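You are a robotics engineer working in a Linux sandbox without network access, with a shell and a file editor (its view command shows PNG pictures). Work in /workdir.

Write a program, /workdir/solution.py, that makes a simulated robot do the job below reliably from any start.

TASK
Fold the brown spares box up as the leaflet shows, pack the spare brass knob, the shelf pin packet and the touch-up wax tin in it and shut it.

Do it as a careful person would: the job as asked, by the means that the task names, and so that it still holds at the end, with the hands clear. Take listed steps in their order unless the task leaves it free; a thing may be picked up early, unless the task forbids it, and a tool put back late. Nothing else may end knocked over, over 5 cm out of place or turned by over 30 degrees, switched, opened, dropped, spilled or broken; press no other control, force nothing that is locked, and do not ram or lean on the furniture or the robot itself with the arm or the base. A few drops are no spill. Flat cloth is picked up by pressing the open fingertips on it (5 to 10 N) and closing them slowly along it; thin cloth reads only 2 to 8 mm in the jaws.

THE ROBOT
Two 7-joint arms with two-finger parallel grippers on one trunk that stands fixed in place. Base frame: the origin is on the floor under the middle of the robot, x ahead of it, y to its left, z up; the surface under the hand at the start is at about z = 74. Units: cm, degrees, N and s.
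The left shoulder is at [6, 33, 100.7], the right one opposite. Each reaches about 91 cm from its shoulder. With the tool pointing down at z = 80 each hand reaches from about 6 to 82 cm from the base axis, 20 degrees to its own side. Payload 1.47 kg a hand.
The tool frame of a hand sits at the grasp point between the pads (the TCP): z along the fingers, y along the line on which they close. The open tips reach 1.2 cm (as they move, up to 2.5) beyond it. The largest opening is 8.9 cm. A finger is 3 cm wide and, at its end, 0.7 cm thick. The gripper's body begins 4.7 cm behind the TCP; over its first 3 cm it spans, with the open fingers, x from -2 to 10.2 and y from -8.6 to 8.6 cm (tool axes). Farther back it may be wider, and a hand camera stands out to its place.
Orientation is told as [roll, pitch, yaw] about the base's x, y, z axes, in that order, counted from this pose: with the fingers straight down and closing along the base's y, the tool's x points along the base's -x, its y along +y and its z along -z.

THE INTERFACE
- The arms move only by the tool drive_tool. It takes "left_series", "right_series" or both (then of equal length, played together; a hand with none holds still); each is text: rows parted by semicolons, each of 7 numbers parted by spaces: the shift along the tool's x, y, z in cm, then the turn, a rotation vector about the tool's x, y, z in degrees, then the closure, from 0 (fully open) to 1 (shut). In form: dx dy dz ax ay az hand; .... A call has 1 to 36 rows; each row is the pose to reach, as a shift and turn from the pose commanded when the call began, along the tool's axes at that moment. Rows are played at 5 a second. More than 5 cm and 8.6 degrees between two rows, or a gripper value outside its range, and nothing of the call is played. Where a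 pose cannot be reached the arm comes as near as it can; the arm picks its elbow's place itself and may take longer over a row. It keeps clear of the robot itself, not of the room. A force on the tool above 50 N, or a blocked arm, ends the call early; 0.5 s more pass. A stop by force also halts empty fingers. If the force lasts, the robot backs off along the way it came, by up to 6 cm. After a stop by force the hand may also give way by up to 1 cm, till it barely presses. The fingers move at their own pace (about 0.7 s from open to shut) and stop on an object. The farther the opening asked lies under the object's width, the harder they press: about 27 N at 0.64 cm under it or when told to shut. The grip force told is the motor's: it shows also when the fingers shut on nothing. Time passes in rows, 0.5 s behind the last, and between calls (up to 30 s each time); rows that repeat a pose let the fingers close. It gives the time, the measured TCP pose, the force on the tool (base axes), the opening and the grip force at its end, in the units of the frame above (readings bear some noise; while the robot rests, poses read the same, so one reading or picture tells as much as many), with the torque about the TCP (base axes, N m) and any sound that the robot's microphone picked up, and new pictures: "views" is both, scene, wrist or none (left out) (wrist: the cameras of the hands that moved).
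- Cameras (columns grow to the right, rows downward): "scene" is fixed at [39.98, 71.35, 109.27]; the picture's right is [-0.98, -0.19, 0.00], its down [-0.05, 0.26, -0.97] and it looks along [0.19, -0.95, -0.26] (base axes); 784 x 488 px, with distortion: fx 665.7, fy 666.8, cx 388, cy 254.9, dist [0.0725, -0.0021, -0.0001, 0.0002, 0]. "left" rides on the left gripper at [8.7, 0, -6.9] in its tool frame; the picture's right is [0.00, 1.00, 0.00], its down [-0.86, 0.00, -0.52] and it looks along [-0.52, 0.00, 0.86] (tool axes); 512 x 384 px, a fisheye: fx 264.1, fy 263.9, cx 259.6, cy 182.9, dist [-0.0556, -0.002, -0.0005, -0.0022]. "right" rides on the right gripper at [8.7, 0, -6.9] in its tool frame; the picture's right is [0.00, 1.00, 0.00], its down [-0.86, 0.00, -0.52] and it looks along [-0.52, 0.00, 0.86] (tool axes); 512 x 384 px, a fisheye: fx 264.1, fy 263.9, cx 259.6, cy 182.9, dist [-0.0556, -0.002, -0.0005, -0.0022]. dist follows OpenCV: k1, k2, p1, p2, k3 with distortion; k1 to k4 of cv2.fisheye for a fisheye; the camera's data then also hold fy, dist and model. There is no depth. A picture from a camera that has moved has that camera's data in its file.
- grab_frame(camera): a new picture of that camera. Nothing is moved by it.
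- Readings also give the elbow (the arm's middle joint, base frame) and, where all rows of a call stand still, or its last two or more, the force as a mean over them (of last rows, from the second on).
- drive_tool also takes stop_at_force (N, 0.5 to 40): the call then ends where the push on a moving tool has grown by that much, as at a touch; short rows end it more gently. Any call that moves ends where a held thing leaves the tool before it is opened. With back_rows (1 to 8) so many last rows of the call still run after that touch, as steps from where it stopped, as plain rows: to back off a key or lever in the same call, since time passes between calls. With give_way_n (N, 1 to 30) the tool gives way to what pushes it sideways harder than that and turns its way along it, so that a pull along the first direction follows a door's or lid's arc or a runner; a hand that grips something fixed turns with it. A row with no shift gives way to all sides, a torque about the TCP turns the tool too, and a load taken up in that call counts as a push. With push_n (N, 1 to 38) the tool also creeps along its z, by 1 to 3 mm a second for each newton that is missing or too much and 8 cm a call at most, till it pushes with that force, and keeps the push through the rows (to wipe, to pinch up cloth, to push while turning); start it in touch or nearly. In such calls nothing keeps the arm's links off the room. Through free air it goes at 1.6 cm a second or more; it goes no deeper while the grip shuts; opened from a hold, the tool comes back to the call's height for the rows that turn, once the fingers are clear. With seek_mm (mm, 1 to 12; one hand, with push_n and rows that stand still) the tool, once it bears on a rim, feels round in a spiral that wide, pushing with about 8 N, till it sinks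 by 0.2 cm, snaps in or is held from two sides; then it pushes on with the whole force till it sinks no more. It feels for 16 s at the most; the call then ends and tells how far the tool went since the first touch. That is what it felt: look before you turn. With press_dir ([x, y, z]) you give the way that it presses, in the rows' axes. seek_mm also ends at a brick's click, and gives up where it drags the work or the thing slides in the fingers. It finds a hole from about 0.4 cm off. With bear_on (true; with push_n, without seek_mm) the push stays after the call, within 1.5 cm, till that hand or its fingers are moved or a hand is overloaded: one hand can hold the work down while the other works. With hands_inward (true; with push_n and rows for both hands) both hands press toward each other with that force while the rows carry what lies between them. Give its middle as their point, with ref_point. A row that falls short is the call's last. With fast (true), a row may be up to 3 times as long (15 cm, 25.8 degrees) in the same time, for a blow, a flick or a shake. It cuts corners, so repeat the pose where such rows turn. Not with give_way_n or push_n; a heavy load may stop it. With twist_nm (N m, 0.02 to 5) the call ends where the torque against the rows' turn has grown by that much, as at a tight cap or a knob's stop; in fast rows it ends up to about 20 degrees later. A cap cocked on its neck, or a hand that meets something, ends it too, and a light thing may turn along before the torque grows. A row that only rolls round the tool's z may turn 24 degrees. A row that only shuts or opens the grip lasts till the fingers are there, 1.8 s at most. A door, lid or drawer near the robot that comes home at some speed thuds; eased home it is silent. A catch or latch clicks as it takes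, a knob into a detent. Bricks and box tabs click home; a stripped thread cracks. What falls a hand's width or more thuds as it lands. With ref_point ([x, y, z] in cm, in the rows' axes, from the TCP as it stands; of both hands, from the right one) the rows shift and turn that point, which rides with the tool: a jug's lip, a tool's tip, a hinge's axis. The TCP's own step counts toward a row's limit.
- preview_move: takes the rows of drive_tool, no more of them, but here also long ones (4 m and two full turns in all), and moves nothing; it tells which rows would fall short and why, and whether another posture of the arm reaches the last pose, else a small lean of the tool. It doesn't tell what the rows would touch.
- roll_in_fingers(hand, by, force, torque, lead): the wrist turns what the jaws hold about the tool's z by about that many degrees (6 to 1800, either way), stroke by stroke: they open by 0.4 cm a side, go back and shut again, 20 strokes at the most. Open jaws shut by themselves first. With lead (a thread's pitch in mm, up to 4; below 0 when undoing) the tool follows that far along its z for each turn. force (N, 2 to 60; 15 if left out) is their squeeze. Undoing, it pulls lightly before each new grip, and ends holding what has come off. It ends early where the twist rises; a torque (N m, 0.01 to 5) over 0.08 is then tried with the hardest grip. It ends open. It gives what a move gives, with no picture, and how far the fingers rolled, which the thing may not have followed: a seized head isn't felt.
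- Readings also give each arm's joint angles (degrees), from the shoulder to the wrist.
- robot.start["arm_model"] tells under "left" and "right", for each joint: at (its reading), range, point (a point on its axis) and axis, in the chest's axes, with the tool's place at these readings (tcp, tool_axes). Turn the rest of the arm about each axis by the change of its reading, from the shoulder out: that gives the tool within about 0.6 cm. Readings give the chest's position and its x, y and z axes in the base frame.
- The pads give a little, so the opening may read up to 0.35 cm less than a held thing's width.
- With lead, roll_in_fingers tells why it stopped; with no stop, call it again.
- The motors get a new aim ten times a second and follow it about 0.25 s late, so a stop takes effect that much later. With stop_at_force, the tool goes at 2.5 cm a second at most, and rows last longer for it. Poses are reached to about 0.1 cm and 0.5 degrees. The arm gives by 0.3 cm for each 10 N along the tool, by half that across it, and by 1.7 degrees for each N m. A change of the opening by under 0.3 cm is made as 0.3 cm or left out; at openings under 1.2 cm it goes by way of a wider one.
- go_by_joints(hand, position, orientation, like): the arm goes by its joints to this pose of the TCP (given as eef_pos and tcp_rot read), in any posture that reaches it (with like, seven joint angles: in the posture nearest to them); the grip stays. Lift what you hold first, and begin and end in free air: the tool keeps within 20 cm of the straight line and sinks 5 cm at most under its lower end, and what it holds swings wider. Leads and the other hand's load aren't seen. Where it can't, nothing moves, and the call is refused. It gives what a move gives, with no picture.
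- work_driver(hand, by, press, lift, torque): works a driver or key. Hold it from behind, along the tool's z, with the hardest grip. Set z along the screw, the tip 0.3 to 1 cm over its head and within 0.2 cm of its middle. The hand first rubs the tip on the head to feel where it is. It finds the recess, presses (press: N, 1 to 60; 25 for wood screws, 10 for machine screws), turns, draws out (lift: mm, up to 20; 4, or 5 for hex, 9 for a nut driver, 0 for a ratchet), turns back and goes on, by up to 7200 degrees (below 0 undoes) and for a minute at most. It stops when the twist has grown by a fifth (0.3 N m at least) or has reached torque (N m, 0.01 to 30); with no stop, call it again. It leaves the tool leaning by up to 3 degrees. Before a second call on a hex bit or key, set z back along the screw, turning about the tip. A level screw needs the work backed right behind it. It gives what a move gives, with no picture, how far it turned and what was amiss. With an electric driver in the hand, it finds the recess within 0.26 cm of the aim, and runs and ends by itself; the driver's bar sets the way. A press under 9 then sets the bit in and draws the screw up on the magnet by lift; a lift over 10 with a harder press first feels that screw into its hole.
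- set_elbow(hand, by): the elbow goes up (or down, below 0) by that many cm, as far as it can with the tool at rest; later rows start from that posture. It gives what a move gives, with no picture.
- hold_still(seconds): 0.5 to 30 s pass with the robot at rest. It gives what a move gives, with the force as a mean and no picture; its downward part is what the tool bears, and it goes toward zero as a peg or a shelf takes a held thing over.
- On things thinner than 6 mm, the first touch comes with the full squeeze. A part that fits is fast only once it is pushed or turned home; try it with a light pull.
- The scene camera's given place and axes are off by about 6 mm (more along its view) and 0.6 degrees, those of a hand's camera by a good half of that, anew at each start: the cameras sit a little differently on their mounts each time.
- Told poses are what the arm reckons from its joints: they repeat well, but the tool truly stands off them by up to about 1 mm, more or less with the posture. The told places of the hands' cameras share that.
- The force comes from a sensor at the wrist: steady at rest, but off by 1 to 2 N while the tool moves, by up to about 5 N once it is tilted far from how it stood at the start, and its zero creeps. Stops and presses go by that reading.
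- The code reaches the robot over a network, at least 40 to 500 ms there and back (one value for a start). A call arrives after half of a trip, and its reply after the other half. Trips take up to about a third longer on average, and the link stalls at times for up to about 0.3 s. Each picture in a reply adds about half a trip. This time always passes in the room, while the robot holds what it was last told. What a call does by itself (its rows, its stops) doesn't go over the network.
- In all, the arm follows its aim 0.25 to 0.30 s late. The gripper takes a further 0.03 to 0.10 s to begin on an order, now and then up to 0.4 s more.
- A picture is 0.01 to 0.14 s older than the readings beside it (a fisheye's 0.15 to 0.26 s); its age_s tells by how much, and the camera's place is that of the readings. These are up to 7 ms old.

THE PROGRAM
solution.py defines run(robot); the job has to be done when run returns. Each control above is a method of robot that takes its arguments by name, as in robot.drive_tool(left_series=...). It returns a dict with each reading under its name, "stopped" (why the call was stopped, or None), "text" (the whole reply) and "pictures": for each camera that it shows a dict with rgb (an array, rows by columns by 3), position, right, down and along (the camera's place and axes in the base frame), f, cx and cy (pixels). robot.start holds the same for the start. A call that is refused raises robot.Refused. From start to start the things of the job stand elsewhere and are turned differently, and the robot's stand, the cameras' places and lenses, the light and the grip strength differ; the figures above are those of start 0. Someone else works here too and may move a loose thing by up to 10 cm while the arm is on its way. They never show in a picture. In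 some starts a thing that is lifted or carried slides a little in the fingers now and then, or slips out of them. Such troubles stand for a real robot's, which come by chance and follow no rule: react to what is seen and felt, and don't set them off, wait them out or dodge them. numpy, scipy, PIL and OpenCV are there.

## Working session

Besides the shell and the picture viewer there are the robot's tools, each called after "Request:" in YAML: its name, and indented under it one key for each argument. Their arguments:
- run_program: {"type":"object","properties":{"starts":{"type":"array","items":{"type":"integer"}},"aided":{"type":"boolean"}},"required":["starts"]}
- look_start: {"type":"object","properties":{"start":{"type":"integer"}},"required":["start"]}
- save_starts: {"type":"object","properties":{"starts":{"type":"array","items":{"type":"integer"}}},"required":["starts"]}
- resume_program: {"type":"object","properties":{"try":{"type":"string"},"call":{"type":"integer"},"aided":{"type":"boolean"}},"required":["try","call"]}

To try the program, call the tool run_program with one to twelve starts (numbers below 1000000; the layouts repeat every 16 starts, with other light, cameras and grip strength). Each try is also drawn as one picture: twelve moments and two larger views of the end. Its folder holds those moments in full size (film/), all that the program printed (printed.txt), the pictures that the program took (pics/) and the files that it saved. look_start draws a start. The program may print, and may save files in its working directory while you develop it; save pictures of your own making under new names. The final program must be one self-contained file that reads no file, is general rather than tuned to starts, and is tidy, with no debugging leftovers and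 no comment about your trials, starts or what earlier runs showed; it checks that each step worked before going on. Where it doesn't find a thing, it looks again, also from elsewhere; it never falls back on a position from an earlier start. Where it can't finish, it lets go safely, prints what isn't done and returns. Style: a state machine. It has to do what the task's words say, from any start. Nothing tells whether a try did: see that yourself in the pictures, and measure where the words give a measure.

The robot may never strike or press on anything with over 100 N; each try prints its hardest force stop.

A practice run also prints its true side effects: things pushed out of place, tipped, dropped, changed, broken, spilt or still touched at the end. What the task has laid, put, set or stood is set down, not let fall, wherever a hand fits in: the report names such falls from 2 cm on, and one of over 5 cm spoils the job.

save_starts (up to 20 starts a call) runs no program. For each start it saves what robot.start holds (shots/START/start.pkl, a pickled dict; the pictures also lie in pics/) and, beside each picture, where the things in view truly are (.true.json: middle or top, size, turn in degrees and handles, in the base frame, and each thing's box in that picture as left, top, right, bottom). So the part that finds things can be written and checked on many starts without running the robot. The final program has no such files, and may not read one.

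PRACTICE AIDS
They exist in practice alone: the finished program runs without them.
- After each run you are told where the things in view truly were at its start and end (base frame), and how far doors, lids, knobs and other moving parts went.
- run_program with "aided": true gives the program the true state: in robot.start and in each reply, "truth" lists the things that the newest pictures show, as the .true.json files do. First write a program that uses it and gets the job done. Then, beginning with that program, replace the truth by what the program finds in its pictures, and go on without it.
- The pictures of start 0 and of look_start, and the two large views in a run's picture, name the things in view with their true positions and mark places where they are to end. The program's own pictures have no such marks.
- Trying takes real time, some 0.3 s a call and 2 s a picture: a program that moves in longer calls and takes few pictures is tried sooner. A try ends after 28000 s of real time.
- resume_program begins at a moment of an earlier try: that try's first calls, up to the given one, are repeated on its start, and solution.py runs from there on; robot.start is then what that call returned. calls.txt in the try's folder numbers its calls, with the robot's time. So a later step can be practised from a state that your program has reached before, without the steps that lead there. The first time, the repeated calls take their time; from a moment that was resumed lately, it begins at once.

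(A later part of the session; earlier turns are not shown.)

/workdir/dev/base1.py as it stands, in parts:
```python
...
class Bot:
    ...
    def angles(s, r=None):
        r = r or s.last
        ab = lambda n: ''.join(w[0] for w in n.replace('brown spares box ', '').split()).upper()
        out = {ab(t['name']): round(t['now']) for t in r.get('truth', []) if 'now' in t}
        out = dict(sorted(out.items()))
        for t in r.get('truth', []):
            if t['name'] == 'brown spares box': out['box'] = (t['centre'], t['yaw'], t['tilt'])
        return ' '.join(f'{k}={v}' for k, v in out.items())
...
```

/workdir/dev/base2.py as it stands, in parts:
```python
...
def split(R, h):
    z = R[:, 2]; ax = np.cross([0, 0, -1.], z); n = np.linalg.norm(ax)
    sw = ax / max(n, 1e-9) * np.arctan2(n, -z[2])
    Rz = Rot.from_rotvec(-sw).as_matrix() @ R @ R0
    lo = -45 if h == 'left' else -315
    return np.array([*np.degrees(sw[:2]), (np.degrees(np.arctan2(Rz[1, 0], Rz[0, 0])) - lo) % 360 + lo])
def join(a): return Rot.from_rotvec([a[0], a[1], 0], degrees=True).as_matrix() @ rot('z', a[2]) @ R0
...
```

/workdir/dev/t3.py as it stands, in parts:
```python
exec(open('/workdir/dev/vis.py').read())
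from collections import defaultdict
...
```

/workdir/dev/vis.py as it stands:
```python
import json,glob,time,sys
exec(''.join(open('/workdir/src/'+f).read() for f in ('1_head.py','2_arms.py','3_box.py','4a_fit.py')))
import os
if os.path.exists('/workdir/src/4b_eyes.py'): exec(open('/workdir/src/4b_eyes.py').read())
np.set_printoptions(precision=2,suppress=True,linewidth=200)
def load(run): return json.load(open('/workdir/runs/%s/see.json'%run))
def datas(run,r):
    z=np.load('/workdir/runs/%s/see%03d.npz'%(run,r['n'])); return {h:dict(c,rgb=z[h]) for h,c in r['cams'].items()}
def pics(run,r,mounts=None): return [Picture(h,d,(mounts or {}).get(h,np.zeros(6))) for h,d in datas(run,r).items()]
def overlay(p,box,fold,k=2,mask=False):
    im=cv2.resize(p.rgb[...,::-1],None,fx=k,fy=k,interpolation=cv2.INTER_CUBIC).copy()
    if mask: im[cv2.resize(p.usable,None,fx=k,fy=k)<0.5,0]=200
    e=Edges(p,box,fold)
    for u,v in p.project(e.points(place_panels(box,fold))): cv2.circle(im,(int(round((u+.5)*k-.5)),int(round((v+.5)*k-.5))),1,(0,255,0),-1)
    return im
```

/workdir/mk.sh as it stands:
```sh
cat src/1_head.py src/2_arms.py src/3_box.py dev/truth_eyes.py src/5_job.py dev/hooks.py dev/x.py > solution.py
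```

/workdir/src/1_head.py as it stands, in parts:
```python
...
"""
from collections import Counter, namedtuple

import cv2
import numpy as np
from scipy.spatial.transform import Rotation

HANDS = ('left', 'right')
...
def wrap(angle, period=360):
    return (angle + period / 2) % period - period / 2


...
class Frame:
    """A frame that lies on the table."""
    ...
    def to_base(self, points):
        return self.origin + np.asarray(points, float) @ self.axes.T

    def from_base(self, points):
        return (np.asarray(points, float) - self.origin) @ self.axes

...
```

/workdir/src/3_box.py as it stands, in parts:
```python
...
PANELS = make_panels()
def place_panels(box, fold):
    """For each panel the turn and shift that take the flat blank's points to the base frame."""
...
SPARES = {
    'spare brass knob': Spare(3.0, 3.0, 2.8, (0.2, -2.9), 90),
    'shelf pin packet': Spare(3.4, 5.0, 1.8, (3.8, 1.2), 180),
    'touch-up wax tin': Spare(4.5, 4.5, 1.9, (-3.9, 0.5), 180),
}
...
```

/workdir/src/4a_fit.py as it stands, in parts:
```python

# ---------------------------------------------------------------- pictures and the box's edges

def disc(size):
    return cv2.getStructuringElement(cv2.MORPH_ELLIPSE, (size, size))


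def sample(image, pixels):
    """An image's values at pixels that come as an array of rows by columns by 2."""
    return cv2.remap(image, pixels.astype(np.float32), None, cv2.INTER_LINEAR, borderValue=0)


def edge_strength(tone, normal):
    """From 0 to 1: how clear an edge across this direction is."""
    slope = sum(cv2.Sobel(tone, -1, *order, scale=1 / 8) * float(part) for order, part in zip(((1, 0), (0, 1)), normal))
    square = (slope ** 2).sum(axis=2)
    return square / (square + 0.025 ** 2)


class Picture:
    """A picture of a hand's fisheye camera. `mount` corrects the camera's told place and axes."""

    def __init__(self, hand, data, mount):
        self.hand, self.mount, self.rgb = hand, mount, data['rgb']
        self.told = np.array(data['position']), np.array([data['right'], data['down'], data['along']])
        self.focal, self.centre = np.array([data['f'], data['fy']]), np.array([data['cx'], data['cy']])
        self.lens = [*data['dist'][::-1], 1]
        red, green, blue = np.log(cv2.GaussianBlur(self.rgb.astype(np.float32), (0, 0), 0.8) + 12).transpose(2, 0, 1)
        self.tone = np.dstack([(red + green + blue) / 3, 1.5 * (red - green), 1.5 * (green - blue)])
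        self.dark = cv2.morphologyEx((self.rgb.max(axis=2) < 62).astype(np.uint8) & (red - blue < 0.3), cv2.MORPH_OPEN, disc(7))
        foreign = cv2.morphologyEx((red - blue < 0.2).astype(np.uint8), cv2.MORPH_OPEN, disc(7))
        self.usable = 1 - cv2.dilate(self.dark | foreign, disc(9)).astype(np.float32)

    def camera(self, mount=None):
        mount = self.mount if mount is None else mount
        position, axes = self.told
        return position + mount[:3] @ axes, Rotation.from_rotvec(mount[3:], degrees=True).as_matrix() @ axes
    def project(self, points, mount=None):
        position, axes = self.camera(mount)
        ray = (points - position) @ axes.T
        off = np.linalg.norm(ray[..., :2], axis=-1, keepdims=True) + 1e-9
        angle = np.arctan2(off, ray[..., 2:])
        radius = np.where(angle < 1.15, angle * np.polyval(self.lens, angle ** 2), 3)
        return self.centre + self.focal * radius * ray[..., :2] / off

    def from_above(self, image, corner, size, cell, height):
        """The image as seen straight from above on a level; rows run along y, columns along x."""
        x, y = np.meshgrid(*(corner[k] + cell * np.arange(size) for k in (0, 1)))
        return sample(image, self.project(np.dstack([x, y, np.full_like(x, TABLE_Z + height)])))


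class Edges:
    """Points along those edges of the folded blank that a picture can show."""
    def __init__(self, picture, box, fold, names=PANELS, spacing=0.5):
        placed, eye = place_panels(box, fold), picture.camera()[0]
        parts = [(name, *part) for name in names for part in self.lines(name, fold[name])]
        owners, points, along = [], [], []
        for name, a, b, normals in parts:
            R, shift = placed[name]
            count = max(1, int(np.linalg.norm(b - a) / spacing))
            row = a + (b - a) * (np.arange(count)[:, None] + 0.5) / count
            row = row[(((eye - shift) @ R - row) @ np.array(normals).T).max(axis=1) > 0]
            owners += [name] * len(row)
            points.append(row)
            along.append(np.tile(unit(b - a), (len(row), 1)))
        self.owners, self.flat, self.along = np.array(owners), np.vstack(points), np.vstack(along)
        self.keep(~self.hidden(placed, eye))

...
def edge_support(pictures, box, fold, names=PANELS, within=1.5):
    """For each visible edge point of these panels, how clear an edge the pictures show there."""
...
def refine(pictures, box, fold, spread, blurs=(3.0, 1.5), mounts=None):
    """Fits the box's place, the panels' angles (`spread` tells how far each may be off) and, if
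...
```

```bash
cd /workdir && cat dev/top.py; python - <<'E'
exec(open('/workdir/dev/vis.py').read())
import pickle
ims=[]
for k in range(16):
    st=pickle.load(open('shots/%d/start.pkl'%k,'rb')); P=[Picture(h,st['pictures'][h],np.zeros(6)) for h in HANDS]
    if k==0: print(st['pictures']['left'].keys(), st['pictures']['scene'].keys())
    T=[p.from_above(p.rgb,(15,-55),275,.4,0) for p in P]; D=[p.from_above(1-p.dark.astype(np.float32),(15,-55),275,.4,0) for p in P]
    y=np.arange(275)[:,None]*.4-55
    wl=D[0]*(1+(y>0)); wr=D[1]*(1+(y<=0))
    im=np.where((wl>wr)[...,None],T[0],T[1])[:,:215]
    im=np.ascontiguousarray(im.transpose(1,0,2)[::-1,::-1,::-1]); im=cv2.resize(im,None,fx=1.4,fy=1.4); cv2.putText(im,str(k),(5,20),0,.7,(0,0,255),2); ims.append(im)
cv2.imwrite('v/a.png',np.vstack([np.hstack(ims[i:i+4]) for i in range(0,16,4)]))
E
```

```text
import sys,json,numpy as np,cv2
sys.path.insert(0,'dev'); from cam import *
tiles=[]
for s in range(16):
    res=3; xs=np.arange(110,20,-1/res); ys=np.arange(60,-70,-1/res)
    P=np.stack([xs[:,None]+0*ys,ys[None]+0*xs[:,None],74+0*xs[:,None]*ys],-1)
    best=np.full(P.shape[:2],-9.); img=np.zeros(P.shape,np.uint8)
    for n in ('left','right'):
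        c=load(f'shots/{s}/pics/000_{n}.png'); uv=project(c,P).astype(np.float32)
        im=cv2.remap(c['rgb'],uv[...,0],uv[...,1],cv2.INTER_LINEAR)
        ok=im.sum(-1)>60; sc=np.where(ok,-np.abs(P[...,1]-c['position'][1])/100,-5)
        m=sc>best; img[m]=im[m]; best[m]=sc[m]
    for x in range(30,110,10): cv2.line(img,(0,int((110-x)*res)),(8 if x%50 else 20,int((110-x)*res)),(255,255,0),1)
    for y in range(-60,60,10): cv2.line(img,(int((60-y)*res),0),(int((60-y)*res),8 if y else 20),(255,255,0),1)
    cv2.putText(img,str(s),(22,22),0,0.7,(0,255,0),2); tiles.append(img)
    T={}
    for n in ('left','right','scene'):
        for t in json.load(open(f'shots/{s}/pics/000_{n}.true.json'))['things']: T[t['name']]=t
    if 'spares dish' not in T: print(s,'no dish',[(k,v['centre'],v['yaw']) for k,v in T.items() if not k.startswith('brown')]); continue
    d=T['spares dish']; b=T['brown spares box']; a=np.radians(d['yaw']); u=np.array([np.cos(a),np.sin(a)]); v=np.array([-u[1],u[0]])
    C=np.array([np.array(d['centre'][:2])+i*5.5*u+j*12.5*v for i in(-1,1) for j in (-1,1)])
    print(s,b['centre'][:2],b['yaw']%360,'dish',d['centre'][:2],d['yaw'],'ymin %.1f at x %.1f'%(C[:,1].min(),C[C[:,1].argmin(),0]),[k for k in T if not k.startswith(('brown','spare','shelf','touch'))])
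cv2.imwrite('v/top.png',np.vstack([np.hstack(tiles[i:i+4]) for i in range(0,16,4)])[...,::-1])
dict_keys(['position', 'right', 'down', 'along', 'f', 'cx', 'cy', 'fy', 'dist', 'model', 'age_s', 'rgb']) dict_keys(['position', 'right', 'down', 'along', 'f', 'cx', 'cy', 'fy', 'dist', 'model', 'age_s', 'rgb'])
```

View /workdir/v/a.png

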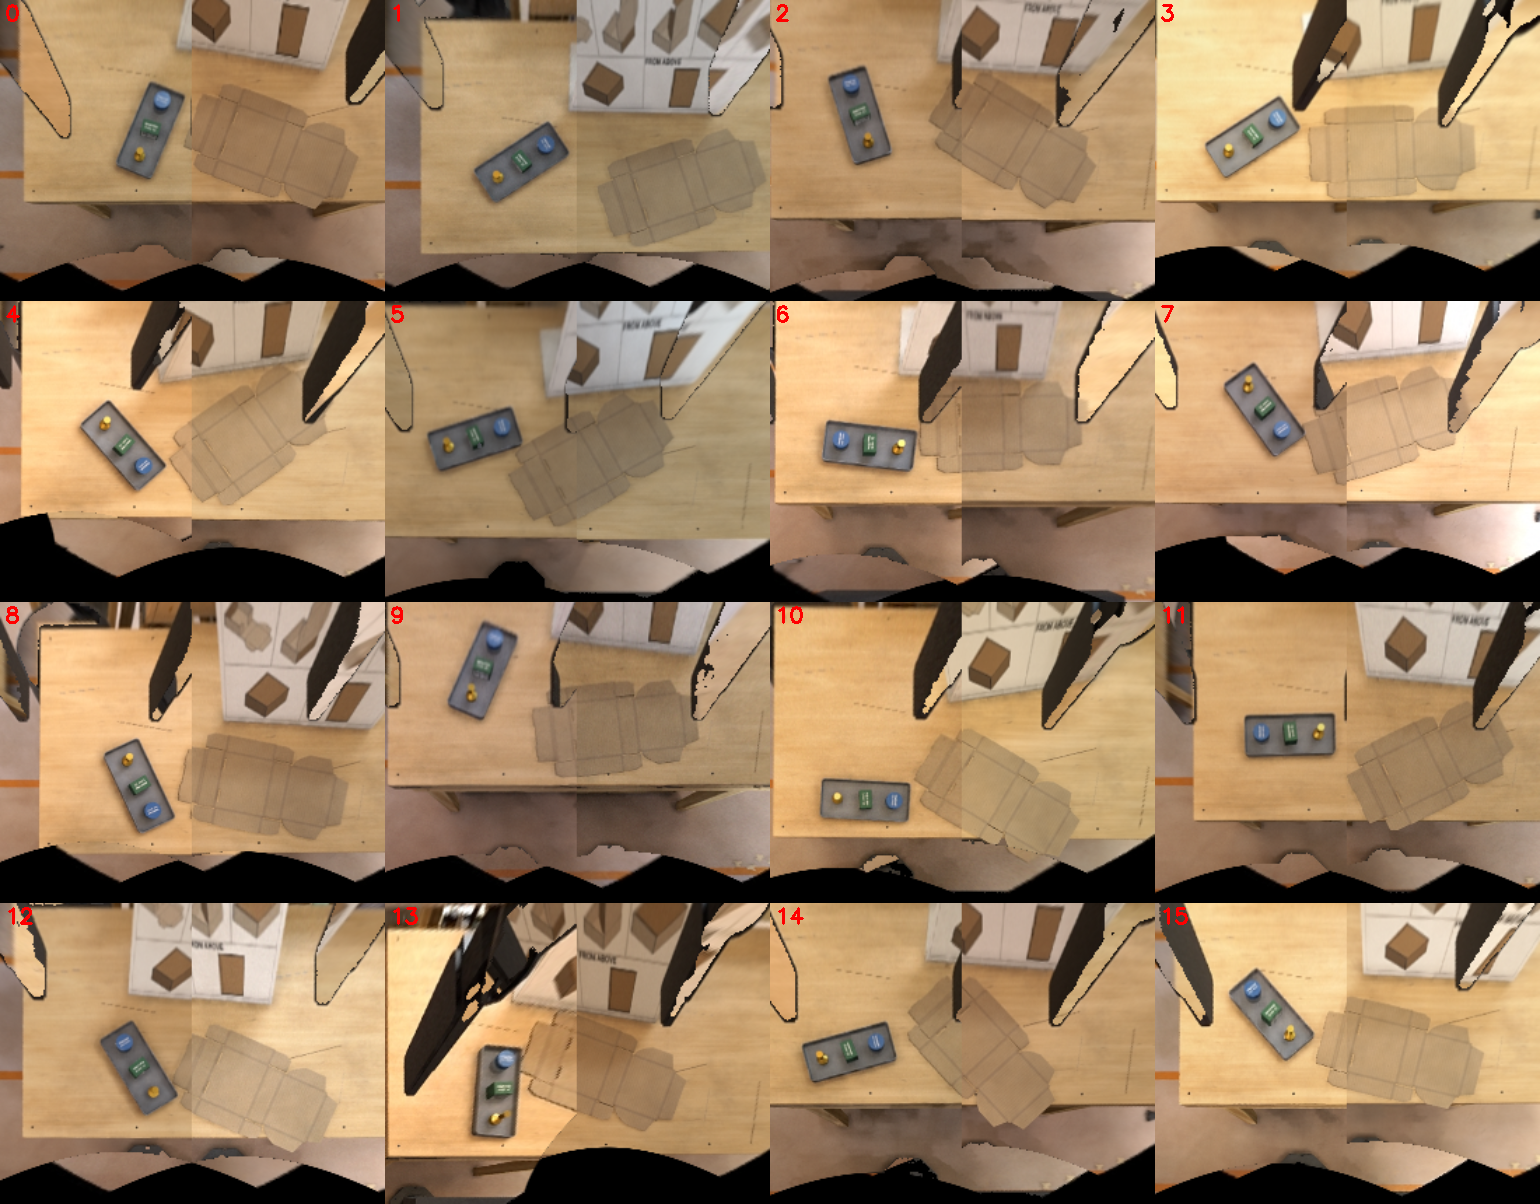

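```bash
cd /workdir && cat >> dev/vis.py <<'E'
import pickle
def shot(k):
    st=pickle.load(open('/workdir/shots/%d/start.pkl'%k,'rb')); T={}
    for n in ('left','right','scene'):
        for t in json.load(open(f'/workdir/shots/{k}/pics/000_{n}.true.json'))['things']: T[t['name']]=t
    return st,T
EDGE=[43,28.5,38,43,38,33,43,43,29,48,33,38,34,28,43,43]
E
python - <<'E'
exec(open('/workdir/dev/vis.py').read())
for k in range(16):
    st,T=shot(k); b=T['brown spares box']; B=Frame(*b['centre'][:2],b['yaw'])
    for h in HANDS:
        p=Picture(h,st['pictures'][h],np.zeros(6))
        def col(P):
            px=p.project(np.array(P,float))[:,None]; v=sample(p.tone,px)[:,0]; v=v[v[:,0]>0]; v=np.median(v,0) if len(v) else np.zeros(3); return '%.2f %5.2f %5.2f'%(v[0],v[1]/1.5,v[2]/1.5)
        g=np.random.default_rng(0).uniform(-1,1,(40,3))*[1,1,0]
        tab=p.from_above(p.tone,(50,-30),60,.5,0); 
        o=[col(np.array([EDGE[k]+3,0,74])+g*[2,35,0]),col(B.to_base(g*6)),col(np.array([EDGE[k]-6,0,74])+g*[2,25,0])]
        if h=='left':
            c=[np.array(T[n]['centre']) for n in SPARES if n in T]
            o+=[col((c[0]+c[1])/2*[1,1,0]+[0,0,74.4]+g*.7)]+[col(np.array(T[n]['centre'])+g*1.1+[0,0,.8]) for n in SPARES]
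        print(k,h[0],' | '.join(o))
E
```

```text
0 l 5.00  0.17  0.31 | 4.93  0.15  0.26 | 4.52  0.18  0.16 | 4.75  0.01  0.01 | 4.84  0.20  0.79 | 4.82 -0.16  0.14 | 5.03 -0.15 -0.19
0 r 4.96  0.25  0.38 | 4.87  0.24  0.31 | 4.67  0.27  0.23
1 l 5.00  0.15  0.28 | 4.98  0.13  0.22 | 4.84  0.16  0.13 | 4.67  0.00 -0.02 | 4.83  0.26  0.86 | 4.70 -0.20  0.13 | 4.83 -0.16 -0.21
1 r 4.96  0.14  0.29 | 4.88  0.13  0.22 | 4.59  0.20  0.17
2 l 5.05  0.20  0.31 | 4.88  0.19  0.27 | 4.54  0.18  0.13 | 4.81  0.09  0.08 | 4.73  0.28  0.81 | 4.76 -0.12  0.16 | 4.87 -0.14 -0.23
2 r 5.11  0.21  0.32 | 4.92  0.21  0.28 | 4.61  0.21  0.15
3 l 5.26  0.19  0.34 | 5.22  0.19  0.31 | 4.82  0.22  0.24 | 5.07  0.05  0.08 | 5.16  0.12  0.62 | 5.00 -0.15  0.21 | 5.24 -0.13 -0.12
3 r 5.23  0.17  0.34 | 5.19  0.17  0.31 | 4.97  0.20  0.25
4 l 5.29  0.21  0.33 | 5.18  0.22  0.29 | 2.57  0.10  0.03 | 5.05  0.07  0.04 | 4.98  0.14  0.64 | 5.04 -0.08  0.17 | 5.07 -0.08 -0.17
4 r 5.22  0.19  0.32 | 5.09  0.18  0.27 | 4.80  0.24  0.23
5 l 4.97  0.16  0.29 | 4.81  0.15  0.24 | 4.53  0.18  0.13 | 4.63  0.00 -0.01 | 4.68  0.14  0.24 | 4.64 -0.16  0.15 | 4.77 -0.19 -0.24
5 r 4.98  0.14  0.27 | 4.78  0.13  0.21 | 4.57  0.20  0.15
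6 l 5.27  0.21  0.32 | 5.05  0.22  0.32 | 4.88  0.24  0.20 | 4.98  0.03  0.00 | 4.94  0.09  0.48 | 4.66 -0.20  0.22 | 4.91 -0.20 -0.28
6 r 5.11  0.20  0.30 | 4.88  0.22  0.28 | 4.54  0.24  0.18
7 l 5.16  0.22  0.29 | 5.04  0.22  0.25 | 4.74  0.23  0.12 | 4.98  0.06 -0.00 | 4.92  0.12  0.12 | 4.89 -0.10  0.14 | 5.02 -0.13 -0.22
7 r 5.37  0.19  0.28 | 5.24  0.19  0.24 | 4.97  0.23  0.16
8 l 5.19  0.23  0.34 | 5.08  0.22  0.29 | 2.58 -0.00  0.04 | 5.00  0.06  0.01 | 5.02  0.19  0.74 | 4.92 -0.11  0.16 | 4.98 -0.11 -0.21
8 r 5.09  0.22  0.32 | 4.96  0.20  0.28 | 4.83  0.24  0.19
9 l 5.08  0.20  0.25 | 4.95  0.19  0.21 | 4.49  0.23  0.13 | 4.79  0.06 -0.02 | 4.79  0.20  0.64 | 4.88 -0.11  0.09 | 5.06 -0.13 -0.22
9 r 4.96  0.20  0.28 | 4.85  0.18  0.24 | 4.35  0.22  0.16
10 l 5.02  0.22  0.36 | 4.98  0.21  0.33 | 4.60  0.19  0.20 | 4.90  0.08  0.10 | 4.99  0.13  0.56 | 4.78 -0.11  0.24 | 5.03 -0.06 -0.12
10 r 5.13  0.18  0.34 | 5.06  0.17  0.31 | 4.98  0.22  0.29
11 l 5.07  0.22  0.36 | 4.95  0.20  0.31 | 4.62  0.23  0.21 | 4.89  0.05  0.04 | 4.88  0.10  0.57 | 4.82 -0.10  0.20 | 4.95 -0.08 -0.14
11 r 5.02  0.22  0.34 | 4.92  0.20  0.29 | 4.77  0.24  0.22
12 l 5.13  0.19  0.29 | 5.06  0.17  0.23 | 4.77  0.21  0.17 | 4.85  0.03 -0.01 | 4.78  0.26  0.86 | 4.85 -0.14  0.14 | 5.03 -0.10 -0.18
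12 r 5.21  0.18  0.27 | 5.19  0.15  0.21 | 4.88  0.23  0.17
13 l 5.27  0.25  0.38 | 5.08  0.25  0.36 | 4.96  0.22  0.22 | 5.01  0.09  0.10 | 4.76  0.25  0.55 | 5.04 -0.08  0.21 | 5.18 -0.08 -0.12
13 r 5.03  0.25  0.39 | 4.82  0.27  0.36 | 4.52  0.27  0.25
14 l 5.11  0.19  0.32 | 4.97  0.18  0.30 | 4.61  0.20  0.15 | 4.81  0.05  0.06 | 4.93  0.27  0.75 | 4.84 -0.12  0.19 | 4.97 -0.11 -0.16
14 r 5.10  0.23  0.34 | 4.95  0.23  0.30 | 4.76  0.26  0.20
15 l 5.26  0.19  0.33 | 5.17  0.19  0.29 | 4.82  0.22  0.22 | 5.05  0.03  0.04 | 5.09  0.13  0.25 | 4.88 -0.19  0.22 | 4.96 -0.22 -0.23
15 r 5.17  0.19  0.33 | 5.12  0.18  0.29 | 4.84  0.22  0.23
```

```bash
cd /workdir && python - <<'E'
exec(open('/workdir/dev/vis.py').read())
ims=[]
for run in ('043_start1','043_start5','043_start13'):
    R=[r for r in load(run) if r['kind']=='spare']; print(run,len(R))
    for r in R[:9]:
        p=pics(run,r)[0]; c=np.array(r['things'][r['name']]['centre']); u,v=p.project(c).astype(int); im=cv2.copyMakeBorder(p.rgb,100,100,100,100,0)[v+15:v+185,u+15:u+185,::-1]; ims.append(im if im.shape[:2]==(170,170) else np.zeros((170,170,3),np.uint8))
    ims+=[np.zeros((170,170,3),np.uint8)]*(9-len(R[:9]))
top=np.vstack([np.hstack(ims[i:i+9]) for i in range(0,27,9)])
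R=[r for r in load('043_start1') if r['kind']=='spare']
bot=np.hstack([pics('043_start1',R[i])[0].rgb[:,:510,::-1] for i in (0,1,8)])
cv2.imwrite('v/a.png',np.vstack([top,bot])); print(R[0]['things'])
E
```

```text
043_start1 9
043_start5 9
043_start13 9
{'spare brass knob': {'name': 'spare brass knob', 'centre': [49.7, 21.9, 75.8], 'size': [3.1, 2.9, 2.8], 'yaw': -147.0, 'tilt': 0, 'foot_top_z': [74.4, 77.2]}, 'shelf pin packet': {'name': 'shelf pin packet', 'centre': [54.0, 15.3, 75.3], 'size': [5.0, 3.4, 1.8], 'yaw': -141.0, 'tilt': 0, 'foot_top_z': [74.4, 76.2]}, 'touch-up wax tin': {'name': 'touch-up wax tin', 'centre': [58.2, 8.8, 75.3], 'size': [4.5, 4.5, 1.9], 'yaw': -147.0, 'tilt': 0, 'foot_top_z': [74.4, 76.3]}, 'spares dish': {'name': 'spares dish', 'centre': [54.0, 15.3, 74.7], 'size': [11.0, 25.0, 1.4], 'yaw': -147.0, 'tilt': 0, 'foot_top_z': [74.0, 75.4]}, 'spares box leaflet': {'name': 'spares box leaflet', 'centre': [78.0, -19.2, 87.3], 'size': [42.0, 19.3, 26.5], 'yaw': -91.0, 'tilt': 0, 'foot_top_z': [74.0, 100.5]}}
```

View /workdir/v/a.png

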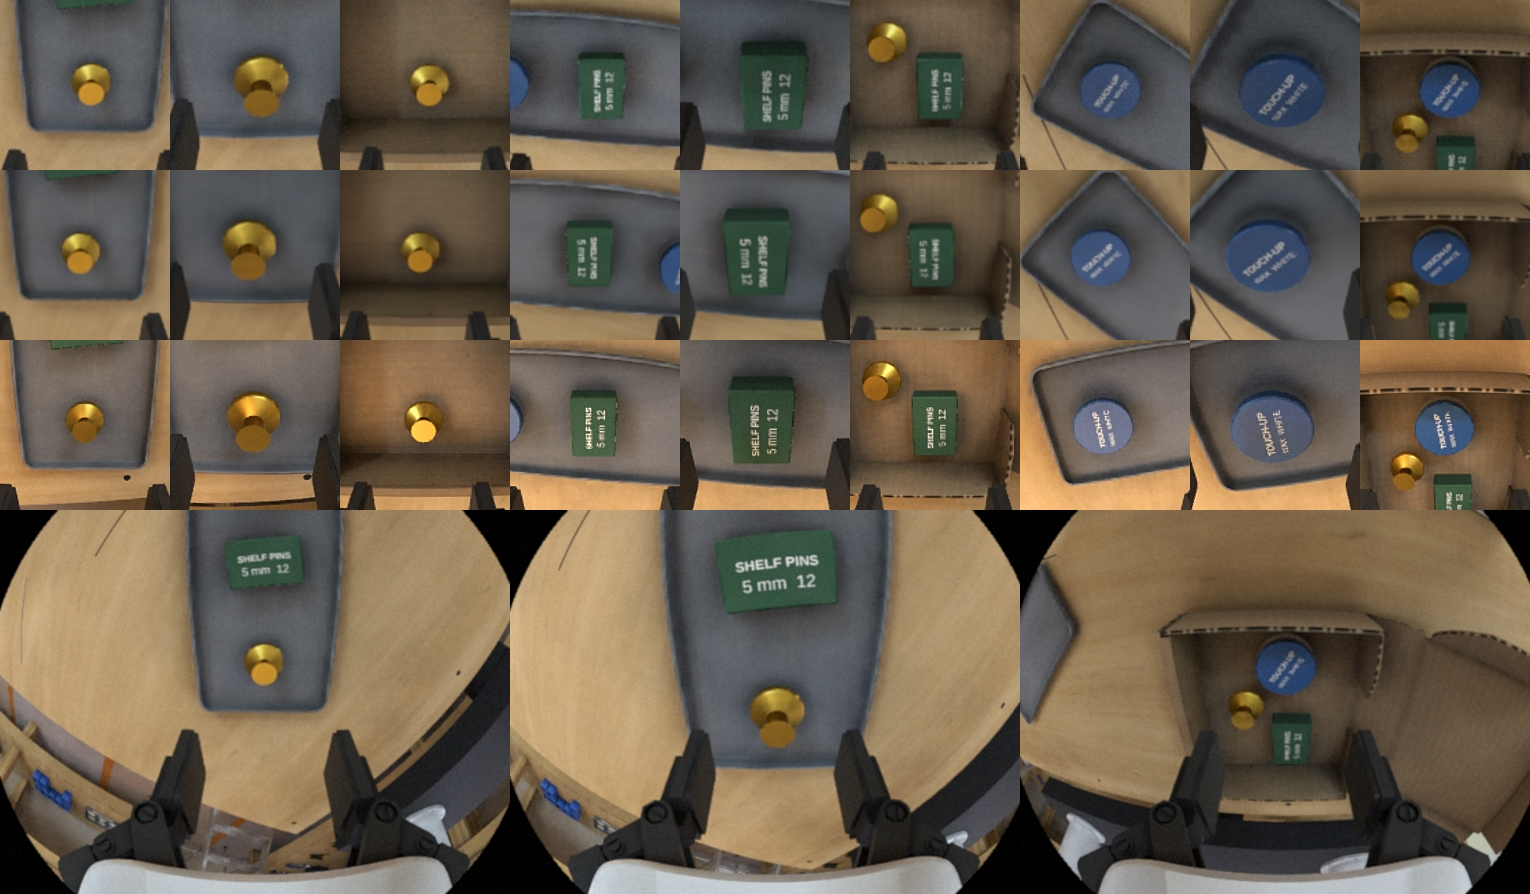

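```bash
cd /workdir && python - <<'E'
s=open('src/4a_fit.py').read()
a=s.index("def edge_strength"); b=s.index("class Picture")
s=s[:a]+s[b:]
s=s.replace('''        self.tone = np.dstack([(red + green + blue) / 3, 1.5 * (red - green), 1.5 * (green - blue)])
        self.dark = cv2.morphologyEx((self.rgb.max(axis=2) < 62).astype(np.uint8) & (red - blue < 0.3), cv2.MORPH_OPEN, disc(7))
        foreign = cv2.morphologyEx((red - blue < 0.2).astype(np.uint8), cv2.MORPH_OPEN, disc(7))
        self.usable = 1 - cv2.dilate(self.dark | foreign, disc(9)).astype(np.float32)
''','''        self.tone = np.dstack([(red + green + blue) / 3, 1.5 * (red - green), 1.5 * (green - blue)])
        tint = np.dstack([red - green, green - blue])
        self.tint = tint - np.median(tint[red - blue > 0.3], axis=0)       # against the table and the card
        warmth = self.tint.sum(axis=2)
        dark = without_specks((self.rgb.max(axis=2) < 62) & (warmth < -0.2), 7)
        self.lit = 1 - cv2.dilate(dark, disc(7)).astype(np.float32)
        self.usable = 1 - cv2.dilate(dark | without_specks(warmth < -0.3, 7), disc(9)).astype(np.float32)
''')
s=s.replace('''def sample(image''','''def without_specks(mask, size):
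    return cv2.morphologyEx(mask.astype(np.uint8), cv2.MORPH_OPEN, disc(size))


def sample(image''')
s+='''

def search(pictures, box, fold, reach, turns, cell=0.25):
    """The places, within `reach` of the box and turned from it by one of `turns`, at which the
    model's level edges run along the most edges in the pictures; the best comes first."""
    window, margin = 2 * int(reach / cell) + 1, int(34 / cell)
    corner = box.origin[:2] - cell * (window // 2 + margin)
    scores = np.zeros((len(turns), window, window), np.float32)
    for picture in pictures:
        edges, placed, fields = Edges(picture, box, fold, spacing=0.8), place_panels(box, fold), {}
        points = edges.points(placed)
        for point, along in zip(points - box.origin, edges.points(placed, 1) - points):
            if abs(along[2]) > 0.3:
                continue
            level = round(point[2] / 0.3) * 0.3 if point[2] < 6 else round(point[2])
            if level not in fields:
                tone, usable = (picture.from_above(image, corner, window + 2 * margin, cell, level)
                                for image in (picture.tone, picture.usable))
                slope = cv2.Sobel(tone, -1, 1, 0, scale=1 / 8) + 1j * cv2.Sobel(tone, -1, 0, 1, scale=1 / 8)
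                field = (slope ** 2).sum(axis=2) / ((np.abs(slope) ** 2).sum(axis=2) + 0.02 ** 2)
                field *= cv2.erode(usable, disc(3))
                fields[level] = [cv2.GaussianBlur(part.copy(), (0, 0), 1) for part in (field.real, field.imag)]
            for score, angle in zip(scores, turns):
                spin = np.exp(1j * np.radians(angle))
                spot, normal = complex(*point[:2]) * spin / cell, (1j * complex(*along[:2]) * spin) ** 2
                row, column = margin + round(spot.imag), margin + round(spot.real)
                for field, part in zip(fields[level], (normal.real, normal.imag)):
                    score += float(part) * field[row:row + window, column:column + window]
    tops = np.argwhere(scores == maximum_filter(scores, 5))
    tops = tops[np.argsort(-scores[tuple(tops.T)])[:4]]
    return [Frame(box.x + cell * (column - window // 2), box.y + cell * (row - window // 2), box.yaw + turns[k])
            for k, row, column in tops]


def borne_by(name):
    """A panel and all panels that hang on it."""
    return [name] + [other for child, panel in PANELS.items() if panel.parent == name for other in borne_by(child)]


def best_angle(pictures, box, fold, name, names, angles):
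    """The panel's angle at which the edges of the panels `names` are seen most clearly."""
    def score(angle):
        support = edge_support(pictures, box, Counter({**fold, name: angle}), names)
        return (support - 0.6).sum() - 0.02 * abs(angle - fold[name])

    return max(angles, key=score)
'''
open('src/4a_fit.py','w').write(s)
h=open('src/1_head.py').read()
h=h.replace("from scipy.spatial.transform","from scipy.ndimage import maximum_filter\nfrom scipy.spatial.transform")
open('src/1_head.py','w').write(h)
E
cat > dev/t4.py <<'E'
exec(open('/workdir/dev/vis.py').read())
for k in range(16):
    st,T=shot(k); b=T['brown spares box']; P=[Picture(h,st['pictures'][h],np.zeros(6)) for h in HANDS]
    t=time.time(); C=search(P,Frame(56,-10,180),Counter(),24,np.arange(-70,71,2)); t=time.time()-t
    o=[]
    for c in C:
        f,_=refine(P,c,Counter(),{},(4,2)); s=edge_support(P,f,Counter()); o.append('%s %.2f/%d'%(np.array([f.x-b['centre'][0],f.y-b['centre'][1],wrap(f.yaw-b['yaw'])]),s.mean(),len(s)))
    print(k,'%.1fs'%t,*o[:3])
E
python dev/t4.py
```

```text
0 1.5s [ 0.01 -0.35  0.7 ] 0.88/907 [0.5  1.02 0.34] 0.78/902 [-3.26 -9.84  3.66] 0.72/885
1 1.6s [0.11 0.23 0.07] 0.88/875 [ 1.88 -5.23  0.5 ] 0.61/836 [ 1.48 -3.93  0.74] 0.60/869
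2 1.5s [-0.37 -0.39  0.36] 0.90/864 [-5.2  -8.79  0.67] 0.65/935 [-12.56  21.47  29.51] 0.53/844
3 1.5s [ 0.04 -0.1   0.16] 0.89/944 [-0.73 -5.88 -2.45] 0.65/895 [-0.89 12.2  -1.36] 0.59/848
4 1.6s [-0.09 -0.08 -1.12] 0.88/876 [ 2.64 -3.91 -2.44] 0.65/865 [ 3.02 -4.55 -2.94] 0.63/862
5 1.7s [-0.4  -0.31 -0.42] 0.83/903 [ 4.86 -9.2   3.52] 0.59/813 [-3.14  4.91 -2.41] 0.52/878
6 1.6s [-0.09 -0.65 -0.31] 0.90/853 [  0.26 -11.04  -0.07] 0.69/887 [ 0.06 -5.73  0.42] 0.71/846
7 1.6s [-0.16 -0.19  0.15] 0.88/806 [ -8.42  19.96 -18.46] 0.54/805 [  3.2  -10.31   2.59] 0.60/851
8 1.7s [0.18 0.04 0.15] 0.89/839 [-0.81 -4.29  0.28] 0.66/767 [-1.03 -5.3   0.32] 0.64/754
9 1.7s [-0.02  0.12  0.18] 0.93/871 [ -4.62 -11.1   -4.2 ] 0.63/910 [ -4.61 -11.14  -4.16] 0.63/910
10 1.5s [-0.29 -0.05 -0.66] 0.90/873 [ 1.44  3.06 -0.1 ] 0.63/885 [-3.14 -4.55 -0.53] 0.63/779
11 1.5s [-0.16  0.01  0.08] 0.88/924 [ 4.5  -9.37  0.52] 0.64/922 [ 2.32 -5.05  0.43] 0.61/916
12 1.5s [0.16 0.21 0.01] 0.85/916 [-2.65 16.75 24.17] 0.52/717 [-2.64 16.95 24.15] 0.52/720
13 1.5s [ 0.15  0.81 -0.15] 0.92/734 [ 1.56  4.36 -1.47] 0.76/696 [-12.51  15.14  20.89] 0.57/456
14 1.5s [-0.36  0.11  0.6 ] 0.91/884 [-3.29 -2.56  0.97] 0.65/906 [-3.68 -2.95  1.6 ] 0.63/914
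15 1.5s [-0.05 -0.51  0.48] 0.90/966 [ -2.45 -10.79   1.64] 0.66/938 [-1.24 -5.2   1.06] 0.66/943
```

```bash
cd /workdir && cat >> src/4a_fit.py <<'E'


def fit(pictures, box, fold, panels):
    """Fits the box from about where it lies. The angles of `panels` are sought anew, those of
    the other bent panels only touched up. Tells also how well the edges then agree."""
    fold = Counter(fold)
    spread = {name: 3.0 for name in PANELS if fold[name] > 0 or name in panels}
    for name in panels:
        fold[name] = best_angle(pictures, box, fold, name, [name], range(0, 124, 3))
    box, fold = refine(pictures, box, fold, spread, (4.0, 2.0))
    for name in panels:
        fold[name] = best_angle(pictures, box, fold, name, borne_by(name), fold[name] + np.arange(-10, 11, 2))
    box, fold = refine(pictures, box, fold, spread, (2.0, 1.2))
    return box, fold, edge_support(pictures, box, fold).mean()
E
cat > dev/t5.py <<'E'
exec(open('/workdir/dev/vis.py').read())
def mounts_of(run):
    R=[r for r in load(run) if r['kind']=='calib']; P=[p for r in R for p in pics(run,r)]
    M={h:np.zeros(6) for h in HANDS}; refine(P,Frame(*R[0]['box']),Counter(),{},(6,3,1.5,1.2),M); return M
AB=lambda n:''.join(w[0] for w in n.split()).upper() if n!='far wing' else 'FWg'
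if __name__=='__main__':
  for run in sys.argv[1:]:
    M=mounts_of(run); fold=Counter()
    for r in load(run):
        if r['kind']!='fit': continue
        P=pics(run,r,M); t=time.time(); tb=Frame(*r['box']); tf=Counter(r['fold'])
        pf=Counter(r['prior_fold']); pb=Frame(*r['prior'])
        C=search(P,pb,pf,10,np.arange(-20,21,2)); t1=time.time()-t
        b,f,q=fit(P,C[0],pf,r['panels'])
        e=lambda b:np.array([*tb.from_base(b.origin)[:2],b.yaw-tb.yaw])
        print(r['n'],r['state'][:12],'prior',e(pb).round(1),'srch',e(C[0]).round(1),'fit',e(b),'q %.2f'%q,' '.join('%s%s %d/%d'%(AB(n),'*'*(n in r['panels']),f[n],tf[n]) for n in PANELS if n in r['panels'] or abs(f[n]-tf[n])>4),'%.1f %.1fs'%(t1,time.time()-t))
E
python dev/t5.py 043_start1 > /tmp/o1 & python dev/t5.py 043_start5 > /tmp/o5; wait; cat /tmp/o1 /tmp/o5
```

```text
2 slide_blank prior [ 0.   0.  -0.1] srch [ 0.   0.  -0.1] fit [-0.08  0.12 -0.09] q 0.88  0.3 0.4s
3 slide_blank prior [ 0.   0.  -0.4] srch [ 0.   0.  -0.4] fit [-0.07  0.13 -0.02] q 0.89  0.3 0.4s
10 start_sides prior [0. 0. 0.] srch [-0.2  0.   0. ] fit [-0.18  0.   -0.07] q 0.94  0.3 0.4s
11 start_sides prior [0.5 0.  0.9] srch [-0.2  0.  -1.1] fit [-0.17  0.    0.02] q 0.92 NS* 24/25 FS* 25/18 0.4 1.3s
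12 fold_sides prior [ 0. -0. -0.] srch [ 0. -0. -0.] fit [-0.02 -0.02  0.07] q 0.89  0.5 0.6s
13 fold_sides prior [0. 0. 0.] srch [0. 0. 0.] fit [-0.04 -0.05  0.04] q 0.91 NS* 81/81 0.6 1.1s
14 fold_sides prior [0. 0. 0.] srch [0. 0. 0.] fit [-0.06  0.01  0.02] q 0.93 FS* 79/80 0.4 0.8s
15 fold_front_e prior [0. 0. 0.] srch [-0.2  0.   0. ] fit [-0.06 -0.    0.  ] q 0.93  0.4 0.5s
16 fold_front_e prior [0. 0. 0.] srch [-0.2  0.   0. ] fit [-0.1   0.01 -0.18] q 0.93 NS* 81/81 NFE* 84/85 0.7 1.7s
17 fold_front_e prior [ 0.  -0.   0.2] srch [ 0.  -0.   0.2] fit [-0.05 -0.08  0.29] q 0.94 FS* 80/81 FFE* 87/85 0.6 1.5s
18 fold_back_ea prior [-0.1 -0.2  0.2] srch [-0.1 -0.2  0.2] fit [ 0.02 -0.05  0.21] q 0.92  0.7 1.0s
19 fold_back_ea prior [0. 0. 0.] srch [0. 0. 0.] fit [ 0.01 -0.04  0.23] q 0.92 NS* 82/81 NBE* 88/88 0.6 1.5s
20 fold_back_ea prior [0. 0. 0.] srch [0. 0. 0.] fit [ 0.01 -0.05  0.18] q 0.94 FS* 82/81 FBE* 87/88 0.6 1.4s
21 raise_front prior [-0.2  0.2 -0. ] srch [-0.2 -0.  -0. ] fit [-0.08 -0.06  0.43] q 0.94  0.7 0.9s
22 raise_front prior [ 0.  -0.1 -0.4] srch [-0.2 -0.1 -0.4] fit [-0.06  0.07 -0.05] q 0.86 FW* 92/52 WT* 20/14 IW* 93/1 1.0 2.1s
23 roll_front prior [-0.4 -0.   0. ] srch [-0.1 -0.   0. ] fit [-0.14 -0.12  0.01] q 0.94  0.7 0.9s
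24 roll_front prior [0. 0. 0.] srch [-0.3 -0.2  0. ] fit [-0.17 -0.12  0.12] q 0.91  0.7 0.9s
25 lock_front prior [0.1 0.2 0.7] srch [ 0.3 -0.   0.7] fit [-0.05 -0.18  0.39] q 0.95 WT 70/76 FFE 85/89 0.7 0.9s
26 lock_front prior [ 0.   0.2 -0.7] srch [-0.3 -0.1 -0.7] fit [-0.05 -0.15 -0.24] q 0.95  0.4 0.6s
27 raise_back prior [ 0.  -0.1  0.1] srch [ 0.  -0.1  0.1] fit [-0.07  0.09  0.15] q 0.90 IW 90/85 FFE 85/89 0.5 0.7s
2 slide_blank prior [ 0.   0.  -0.1] srch [ 0.   0.  -0.1] fit [-0.04  0.09 -0.05] q 0.89  0.3 0.4s
3 slide_blank prior [-0.  -0.  -0.1] srch [ 0.   0.2 -0.1] fit [-0.    0.1   0.05] q 0.89  0.3 0.4s
10 start_sides prior [0. 0. 0.] srch [0. 0. 0.] fit [-0.04  0.   -0.37] q 0.94  0.3 0.4s
11 start_sides prior [0.6 0.  0.8] srch [-0.2  0.1 -1.2] fit [-0.03  0.06  0.01] q 0.91 NS* 21/22 FS* 25/19 0.5 1.3s
12 fold_sides prior [ 0.1  0.  -0.2] srch [ 0.1  0.  -0.2] fit [-0.07 -0.06 -0.28] q 0.90  0.4 0.6s
13 fold_sides prior [ 0.  -0.   0.2] srch [ 0.  -0.   0.2] fit [-0.02  0.01 -0.08] q 0.92 NS* 82/81 0.5 1.0s
14 fold_sides prior [-0.   0.  -0.2] srch [-0.   0.  -0.2] fit [-0.02 -0.06 -0.26] q 0.94 FS* 80/80 0.4 0.8s
15 fold_front_e prior [0. 0. 0.] srch [0. 0. 0.] fit [-0.01 -0.08 -0.2 ] q 0.94  0.4 0.5s
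16 fold_front_e prior [ 0.  -0.   0.2] srch [ 0.  -0.   0.2] fit [-0.02 -0.04 -0.16] q 0.93 NS* 82/82 NFE* 85/85 0.7 1.5s
17 fold_front_e prior [0. 0. 0.] srch [0. 0. 0.] fit [-0.01 -0.06 -0.04] q 0.94 FS* 81/81 FFE* 87/85 0.7 1.6s
18 fold_back_ea prior [-0.2 -0.1  0.2] srch [ 0.1 -0.2  0.2] fit [-0.01 -0.   -0.08] q 0.91  0.6 0.8s
19 fold_back_ea prior [0. 0. 0.] srch [0. 0. 0.] fit [-0.01 -0.09 -0.03] q 0.92 NS* 82/82 NBE* 88/88 0.7 1.7s
20 fold_back_ea prior [0. 0. 0.] srch [0. 0. 0.] fit [ 0.01 -0.02 -0.15] q 0.93 FS* 82/81 FBE* 89/89 0.6 1.6s
21 raise_front prior [-0.2  0.3 -0.2] srch [ 0.  -0.  -0.2] fit [-0.08  0.02  0.12] q 0.93  0.6 0.8s
22 raise_front prior [ 0.  -0.1  0. ] srch [0.  0.2 0. ] fit [-0.09  0.07 -0.17] q 0.85 FW* 91/52 WT* 13/15 IW* 121/1 0.8 2.0s
23 roll_front prior [-0.3 -0.1 -0.2] srch [-0.1 -0.1 -0.2] fit [-0.04 -0.04 -0.22] q 0.93  0.8 1.0s
24 roll_front prior [0. 0. 0.] srch [-0.  -0.2  0. ] fit [-0.03 -0.1  -0.14] q 0.93  0.7 0.9s
25 lock_front prior [-0.   0.2 -0.2] srch [-0.   0.2 -0.2] fit [ 0.01 -0.16 -0.08] q 0.94  0.6 0.9s
26 lock_front prior [-0.   0.2 -0.2] srch [-0.  -0.1 -0.2] fit [ 0.01 -0.11 -0.24] q 0.96 NFE 85/89 0.5 0.6s
27 raise_back prior [ 0.  -0.1  0.1] srch [ 0.  -0.1  0.1] fit [-0.03  0.04  0.11] q 0.90 NFE 85/89 0.4 0.6sTraceback (most recent call last):
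  File "/workdir/dev/t5.py", line 14, in <module>
    b,f,q=fit(P,C[0],pf,r['panels'])
          ~~~^^^^^^^^^^^^^^^^^^^^^^^
  File "<string>", line 572, in fit
  File "<string>", line 563, in best_angle
  File "<string>", line 560, in score
  File "<string>", line 471, in edge_support
  File "<string>", line 399, in __init__
    return _nx.concatenate(arrs, 0, dtype=dtype, casting=casting)
           ~~~~~~~~~~~~~~~^^^^^^^^^^^^^^^^^^^^^^^^^^^^^^^^^^^^^^^
ValueError: need at least one array to concatenate
Traceback (most recent call last):
  File "/workdir/dev/t5.py", line 14, in <module>
    b,f,q=fit(P,C[0],pf,r['panels'])
          ~~~^^^^^^^^^^^^^^^^^^^^^^^
  File "<string>", line 572, in fit
  File "<string>", line 563, in best_angle
  File "<string>", line 560, in score
  File "<string>", line 471, in edge_support
  File "<string>", line 399, in __init__
ValueError: need at least one array to concatenate
```

```bash
cd /workdir && python - <<'E'
s=open('src/4a_fit.py').read()
a=s.index("def best_angle")
s=s[:a]+'''def best_angles(pictures, box, fold, choices):
    """Out of these choices for some panels, the angles at which their edges are seen most clearly."""
    names = {borne for name in choices for borne in borne_by(name)}

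    def score(angles):
        trial = Counter({**fold, **angles})
        return (edge_support(pictures, box, trial, names) - 0.6).sum() - 0.03 * sum(abs(angles[n] - fold[n]) for n in angles)

    return Counter({**fold, **max((dict(zip(choices, angles)) for angles in product(*choices.values())), key=score)})


def fit(pictures, box, fold, panels, jointly=False):
    """Fits the box from about where it lies. The angles of `panels` are sought anew, those of
    the other bent panels only touched up. Tells also how well the edges then agree."""
    spread = {name: 3.0 for name in PANELS if fold[name] > 0 or name in panels}
    if jointly:
        fold = best_angles(pictures, box, fold, dict.fromkeys(panels, range(0, 106, 5)))
    for name in panels:
        fold = best_angles(pictures, box, fold, {name: range(0, 124, 2)})
    box, fold = refine(pictures, box, fold, spread, (4.0, 2.0))
    for name in panels:
        fold = best_angles(pictures, box, fold, {name: fold[name] + np.arange(-9, 10, 1.5)})
    box, fold = refine(pictures, box, fold, spread, (2.0, 1.2))
    parts = [edge_support(pictures, box, fold, names) for names in (PANELS, *map(borne_by, panels))]
    return box, fold, min((part.sum() + 3) / (len(part) + 6) for part in parts)
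'''
s=s.replace("owners, points, along = [], [], []","owners, points, along = [], [np.zeros((0, 3))], [np.zeros((0, 3))]")
open('src/4a_fit.py','w').write(s)
h=open('src/1_head.py').read()
h=h.replace("namedtuple\n","namedtuple\nfrom itertools import product\n",1)
open('src/1_head.py','w').write(h)
t=open('dev/t5.py').read()
t=t.replace("if r['kind']!='fit': continue","if r['kind']!='fit' or r['n']<int(os.environ.get('N',0)): continue\n        r['panels']=[n for n in r['panels'] if n!='inner wall']")
open('dev/t5.py','w').write(t)
E
export N=22; python dev/t5.py 043_start1 > /tmp/o1 & python dev/t5.py 043_start5 > /tmp/o5; wait; cat /tmp/o1 /tmp/o5 | grep -v "^2[3-7]"
```

```text
22 raise_front prior [ 0.  -0.1 -0.4] srch [-0.2 -0.1 -0.4] fit [-0.03 -0.02 -0.3 ] q 0.89 FW* 47/52 WT* 25/14 0.8 2.1s
28 raise_back prior [ 0.1  0.  -0.1] srch [ 0.1  0.  -0.1] fit [-0.07 -0.05 -0.07] q 0.93 IW 89/85 BW* 43/43 L* -1/0 FFE 85/89 0.6 2.1s
29 crease_wings prior [ 0. -0. -0.] srch [ 0. -0. -0.] fit [-0.09  0.   -0.21] q 0.92 IW 90/85 BW* 43/43 FFE 85/89 FWg* 49/52 0.6 2.0s
30 crease_wings prior [ 0.1 -0.   0. ] srch [0.1 0.2 0. ] fit [-0.07  0.17  0.  ] q 0.86 IW 91/85 BW* 45/43 NW* 111/52 FFE 85/89 0.4 1.9s
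31 crease_flap prior [0. 0. 0.] srch [-0.  -0.2  0. ] fit [-0.07 -0.06 -0.08] q 0.92 WT 89/93 IW 89/85 BW* 43/44 LF* 47/48 FFE 85/89 0.7 2.2s
41 close_wings prior [-0.2  0.3 -0.1] srch [-0.2  0.3 -0.1] fit [-0.05  0.17 -0.07] q 0.94 WT 89/93 IW 90/85 BW* 43/43 FFE 85/89 0.6 1.7s
42 close_wings prior [ 0.3  0.7 -1.2] srch [ 0.3 -0.6  0.8] fit [-0.11  0.01 -0.08] q 0.82 IW 90/85 L* 60/61 LF* 36/48 0.5 1.8s
43 tuck_flap prior [-0.   0.1 -0.2] srch [-0.  -0.1 -0.2] fit [-0.06 -0.12  0.  ] q 0.96 WT 89/93 IW 90/85 L* 90/90 0.4 1.3s
22 raise_front prior [ 0.  -0.1  0. ] srch [0.  0.2 0. ] fit [-0.1   0.    0.14] q 0.80 FW* 55/52 WT* 12/15 0.8 2.0s
28 raise_back prior [ 0.   0.  -0.3] srch [ 0.   0.  -0.3] fit [-0.04  0.12 -0.27] q 0.92 BW* 43/43 L* 0/0 NFE 85/89 0.6 2.2s
29 crease_wings prior [-0.  -0.   0.2] srch [-0.  -0.   0.2] fit [-0.03  0.12 -0.19] q 0.90 BW* 43/43 NFE 85/89 FWg* 47/53 0.6 1.9s
30 crease_wings prior [ 0. -0.  0.] srch [ 0. -0.  0.] fit [-0.02  0.12 -0.04] q 0.83 BW* 43/43 NFE 85/89 NW* 112/53 FWg 49/53 0.4 1.9s
31 crease_flap prior [-0.  -0.   0.2] srch [ 0.2 -0.3  0.2] fit [-0.03  0.14 -0.22] q 0.91 BW* 43/43 LF* 47/49 NFE 85/89 0.5 1.9s
41 close_wings prior [-0.1  0.2 -0.4] srch [ 0.1  0.1 -0.4] fit [ 0.04  0.03 -0.08] q 0.91 BW* 44/43 0.6 1.7s
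42 close_wings prior [ 0.3  0.8 -0.2] srch [ 0.4 -0.3 -0.2] fit [-0.05 -0.04 -0.18] q 0.78 L* 61/62 LF* 35/49 0.4 1.8s
43 tuck_flap prior [-0.   0.2  0. ] srch [-0.   0.2  0. ] fit [-0.    0.06 -0.38] q 0.94 L* 91/91 0.3 1.2s
```

```bash
cd /workdir && cat > dev/t6.py <<'E'
import sys; A=sys.argv[1:]; sys.argv=sys.argv[:1]
__name__='x'; exec(open('/workdir/dev/t5.py').read())
ims=[]
for a in A:
    run,n,h=a.split(':'); M=mounts_of(run); r=[r for r in load(run) if r['n']==int(n)][0]
    p=[p for p in pics(run,r,M) if p.hand[0]==h][0]
    ims.append(overlay(p,Frame(*r['box']),Counter(r['fold']),k=1.5,mask=True))
while len(ims)%2: ims.append(ims[0]*0)
cv2.imwrite('v/a.png',np.vstack([np.hstack(ims[i:i+2]) for i in range(0,len(ims),2)]))
E
python dev/t6.py 043_start1:22:l 043_start1:30:r 043_start1:42:l 043_start1:42:r
```

```text
(no output)
```

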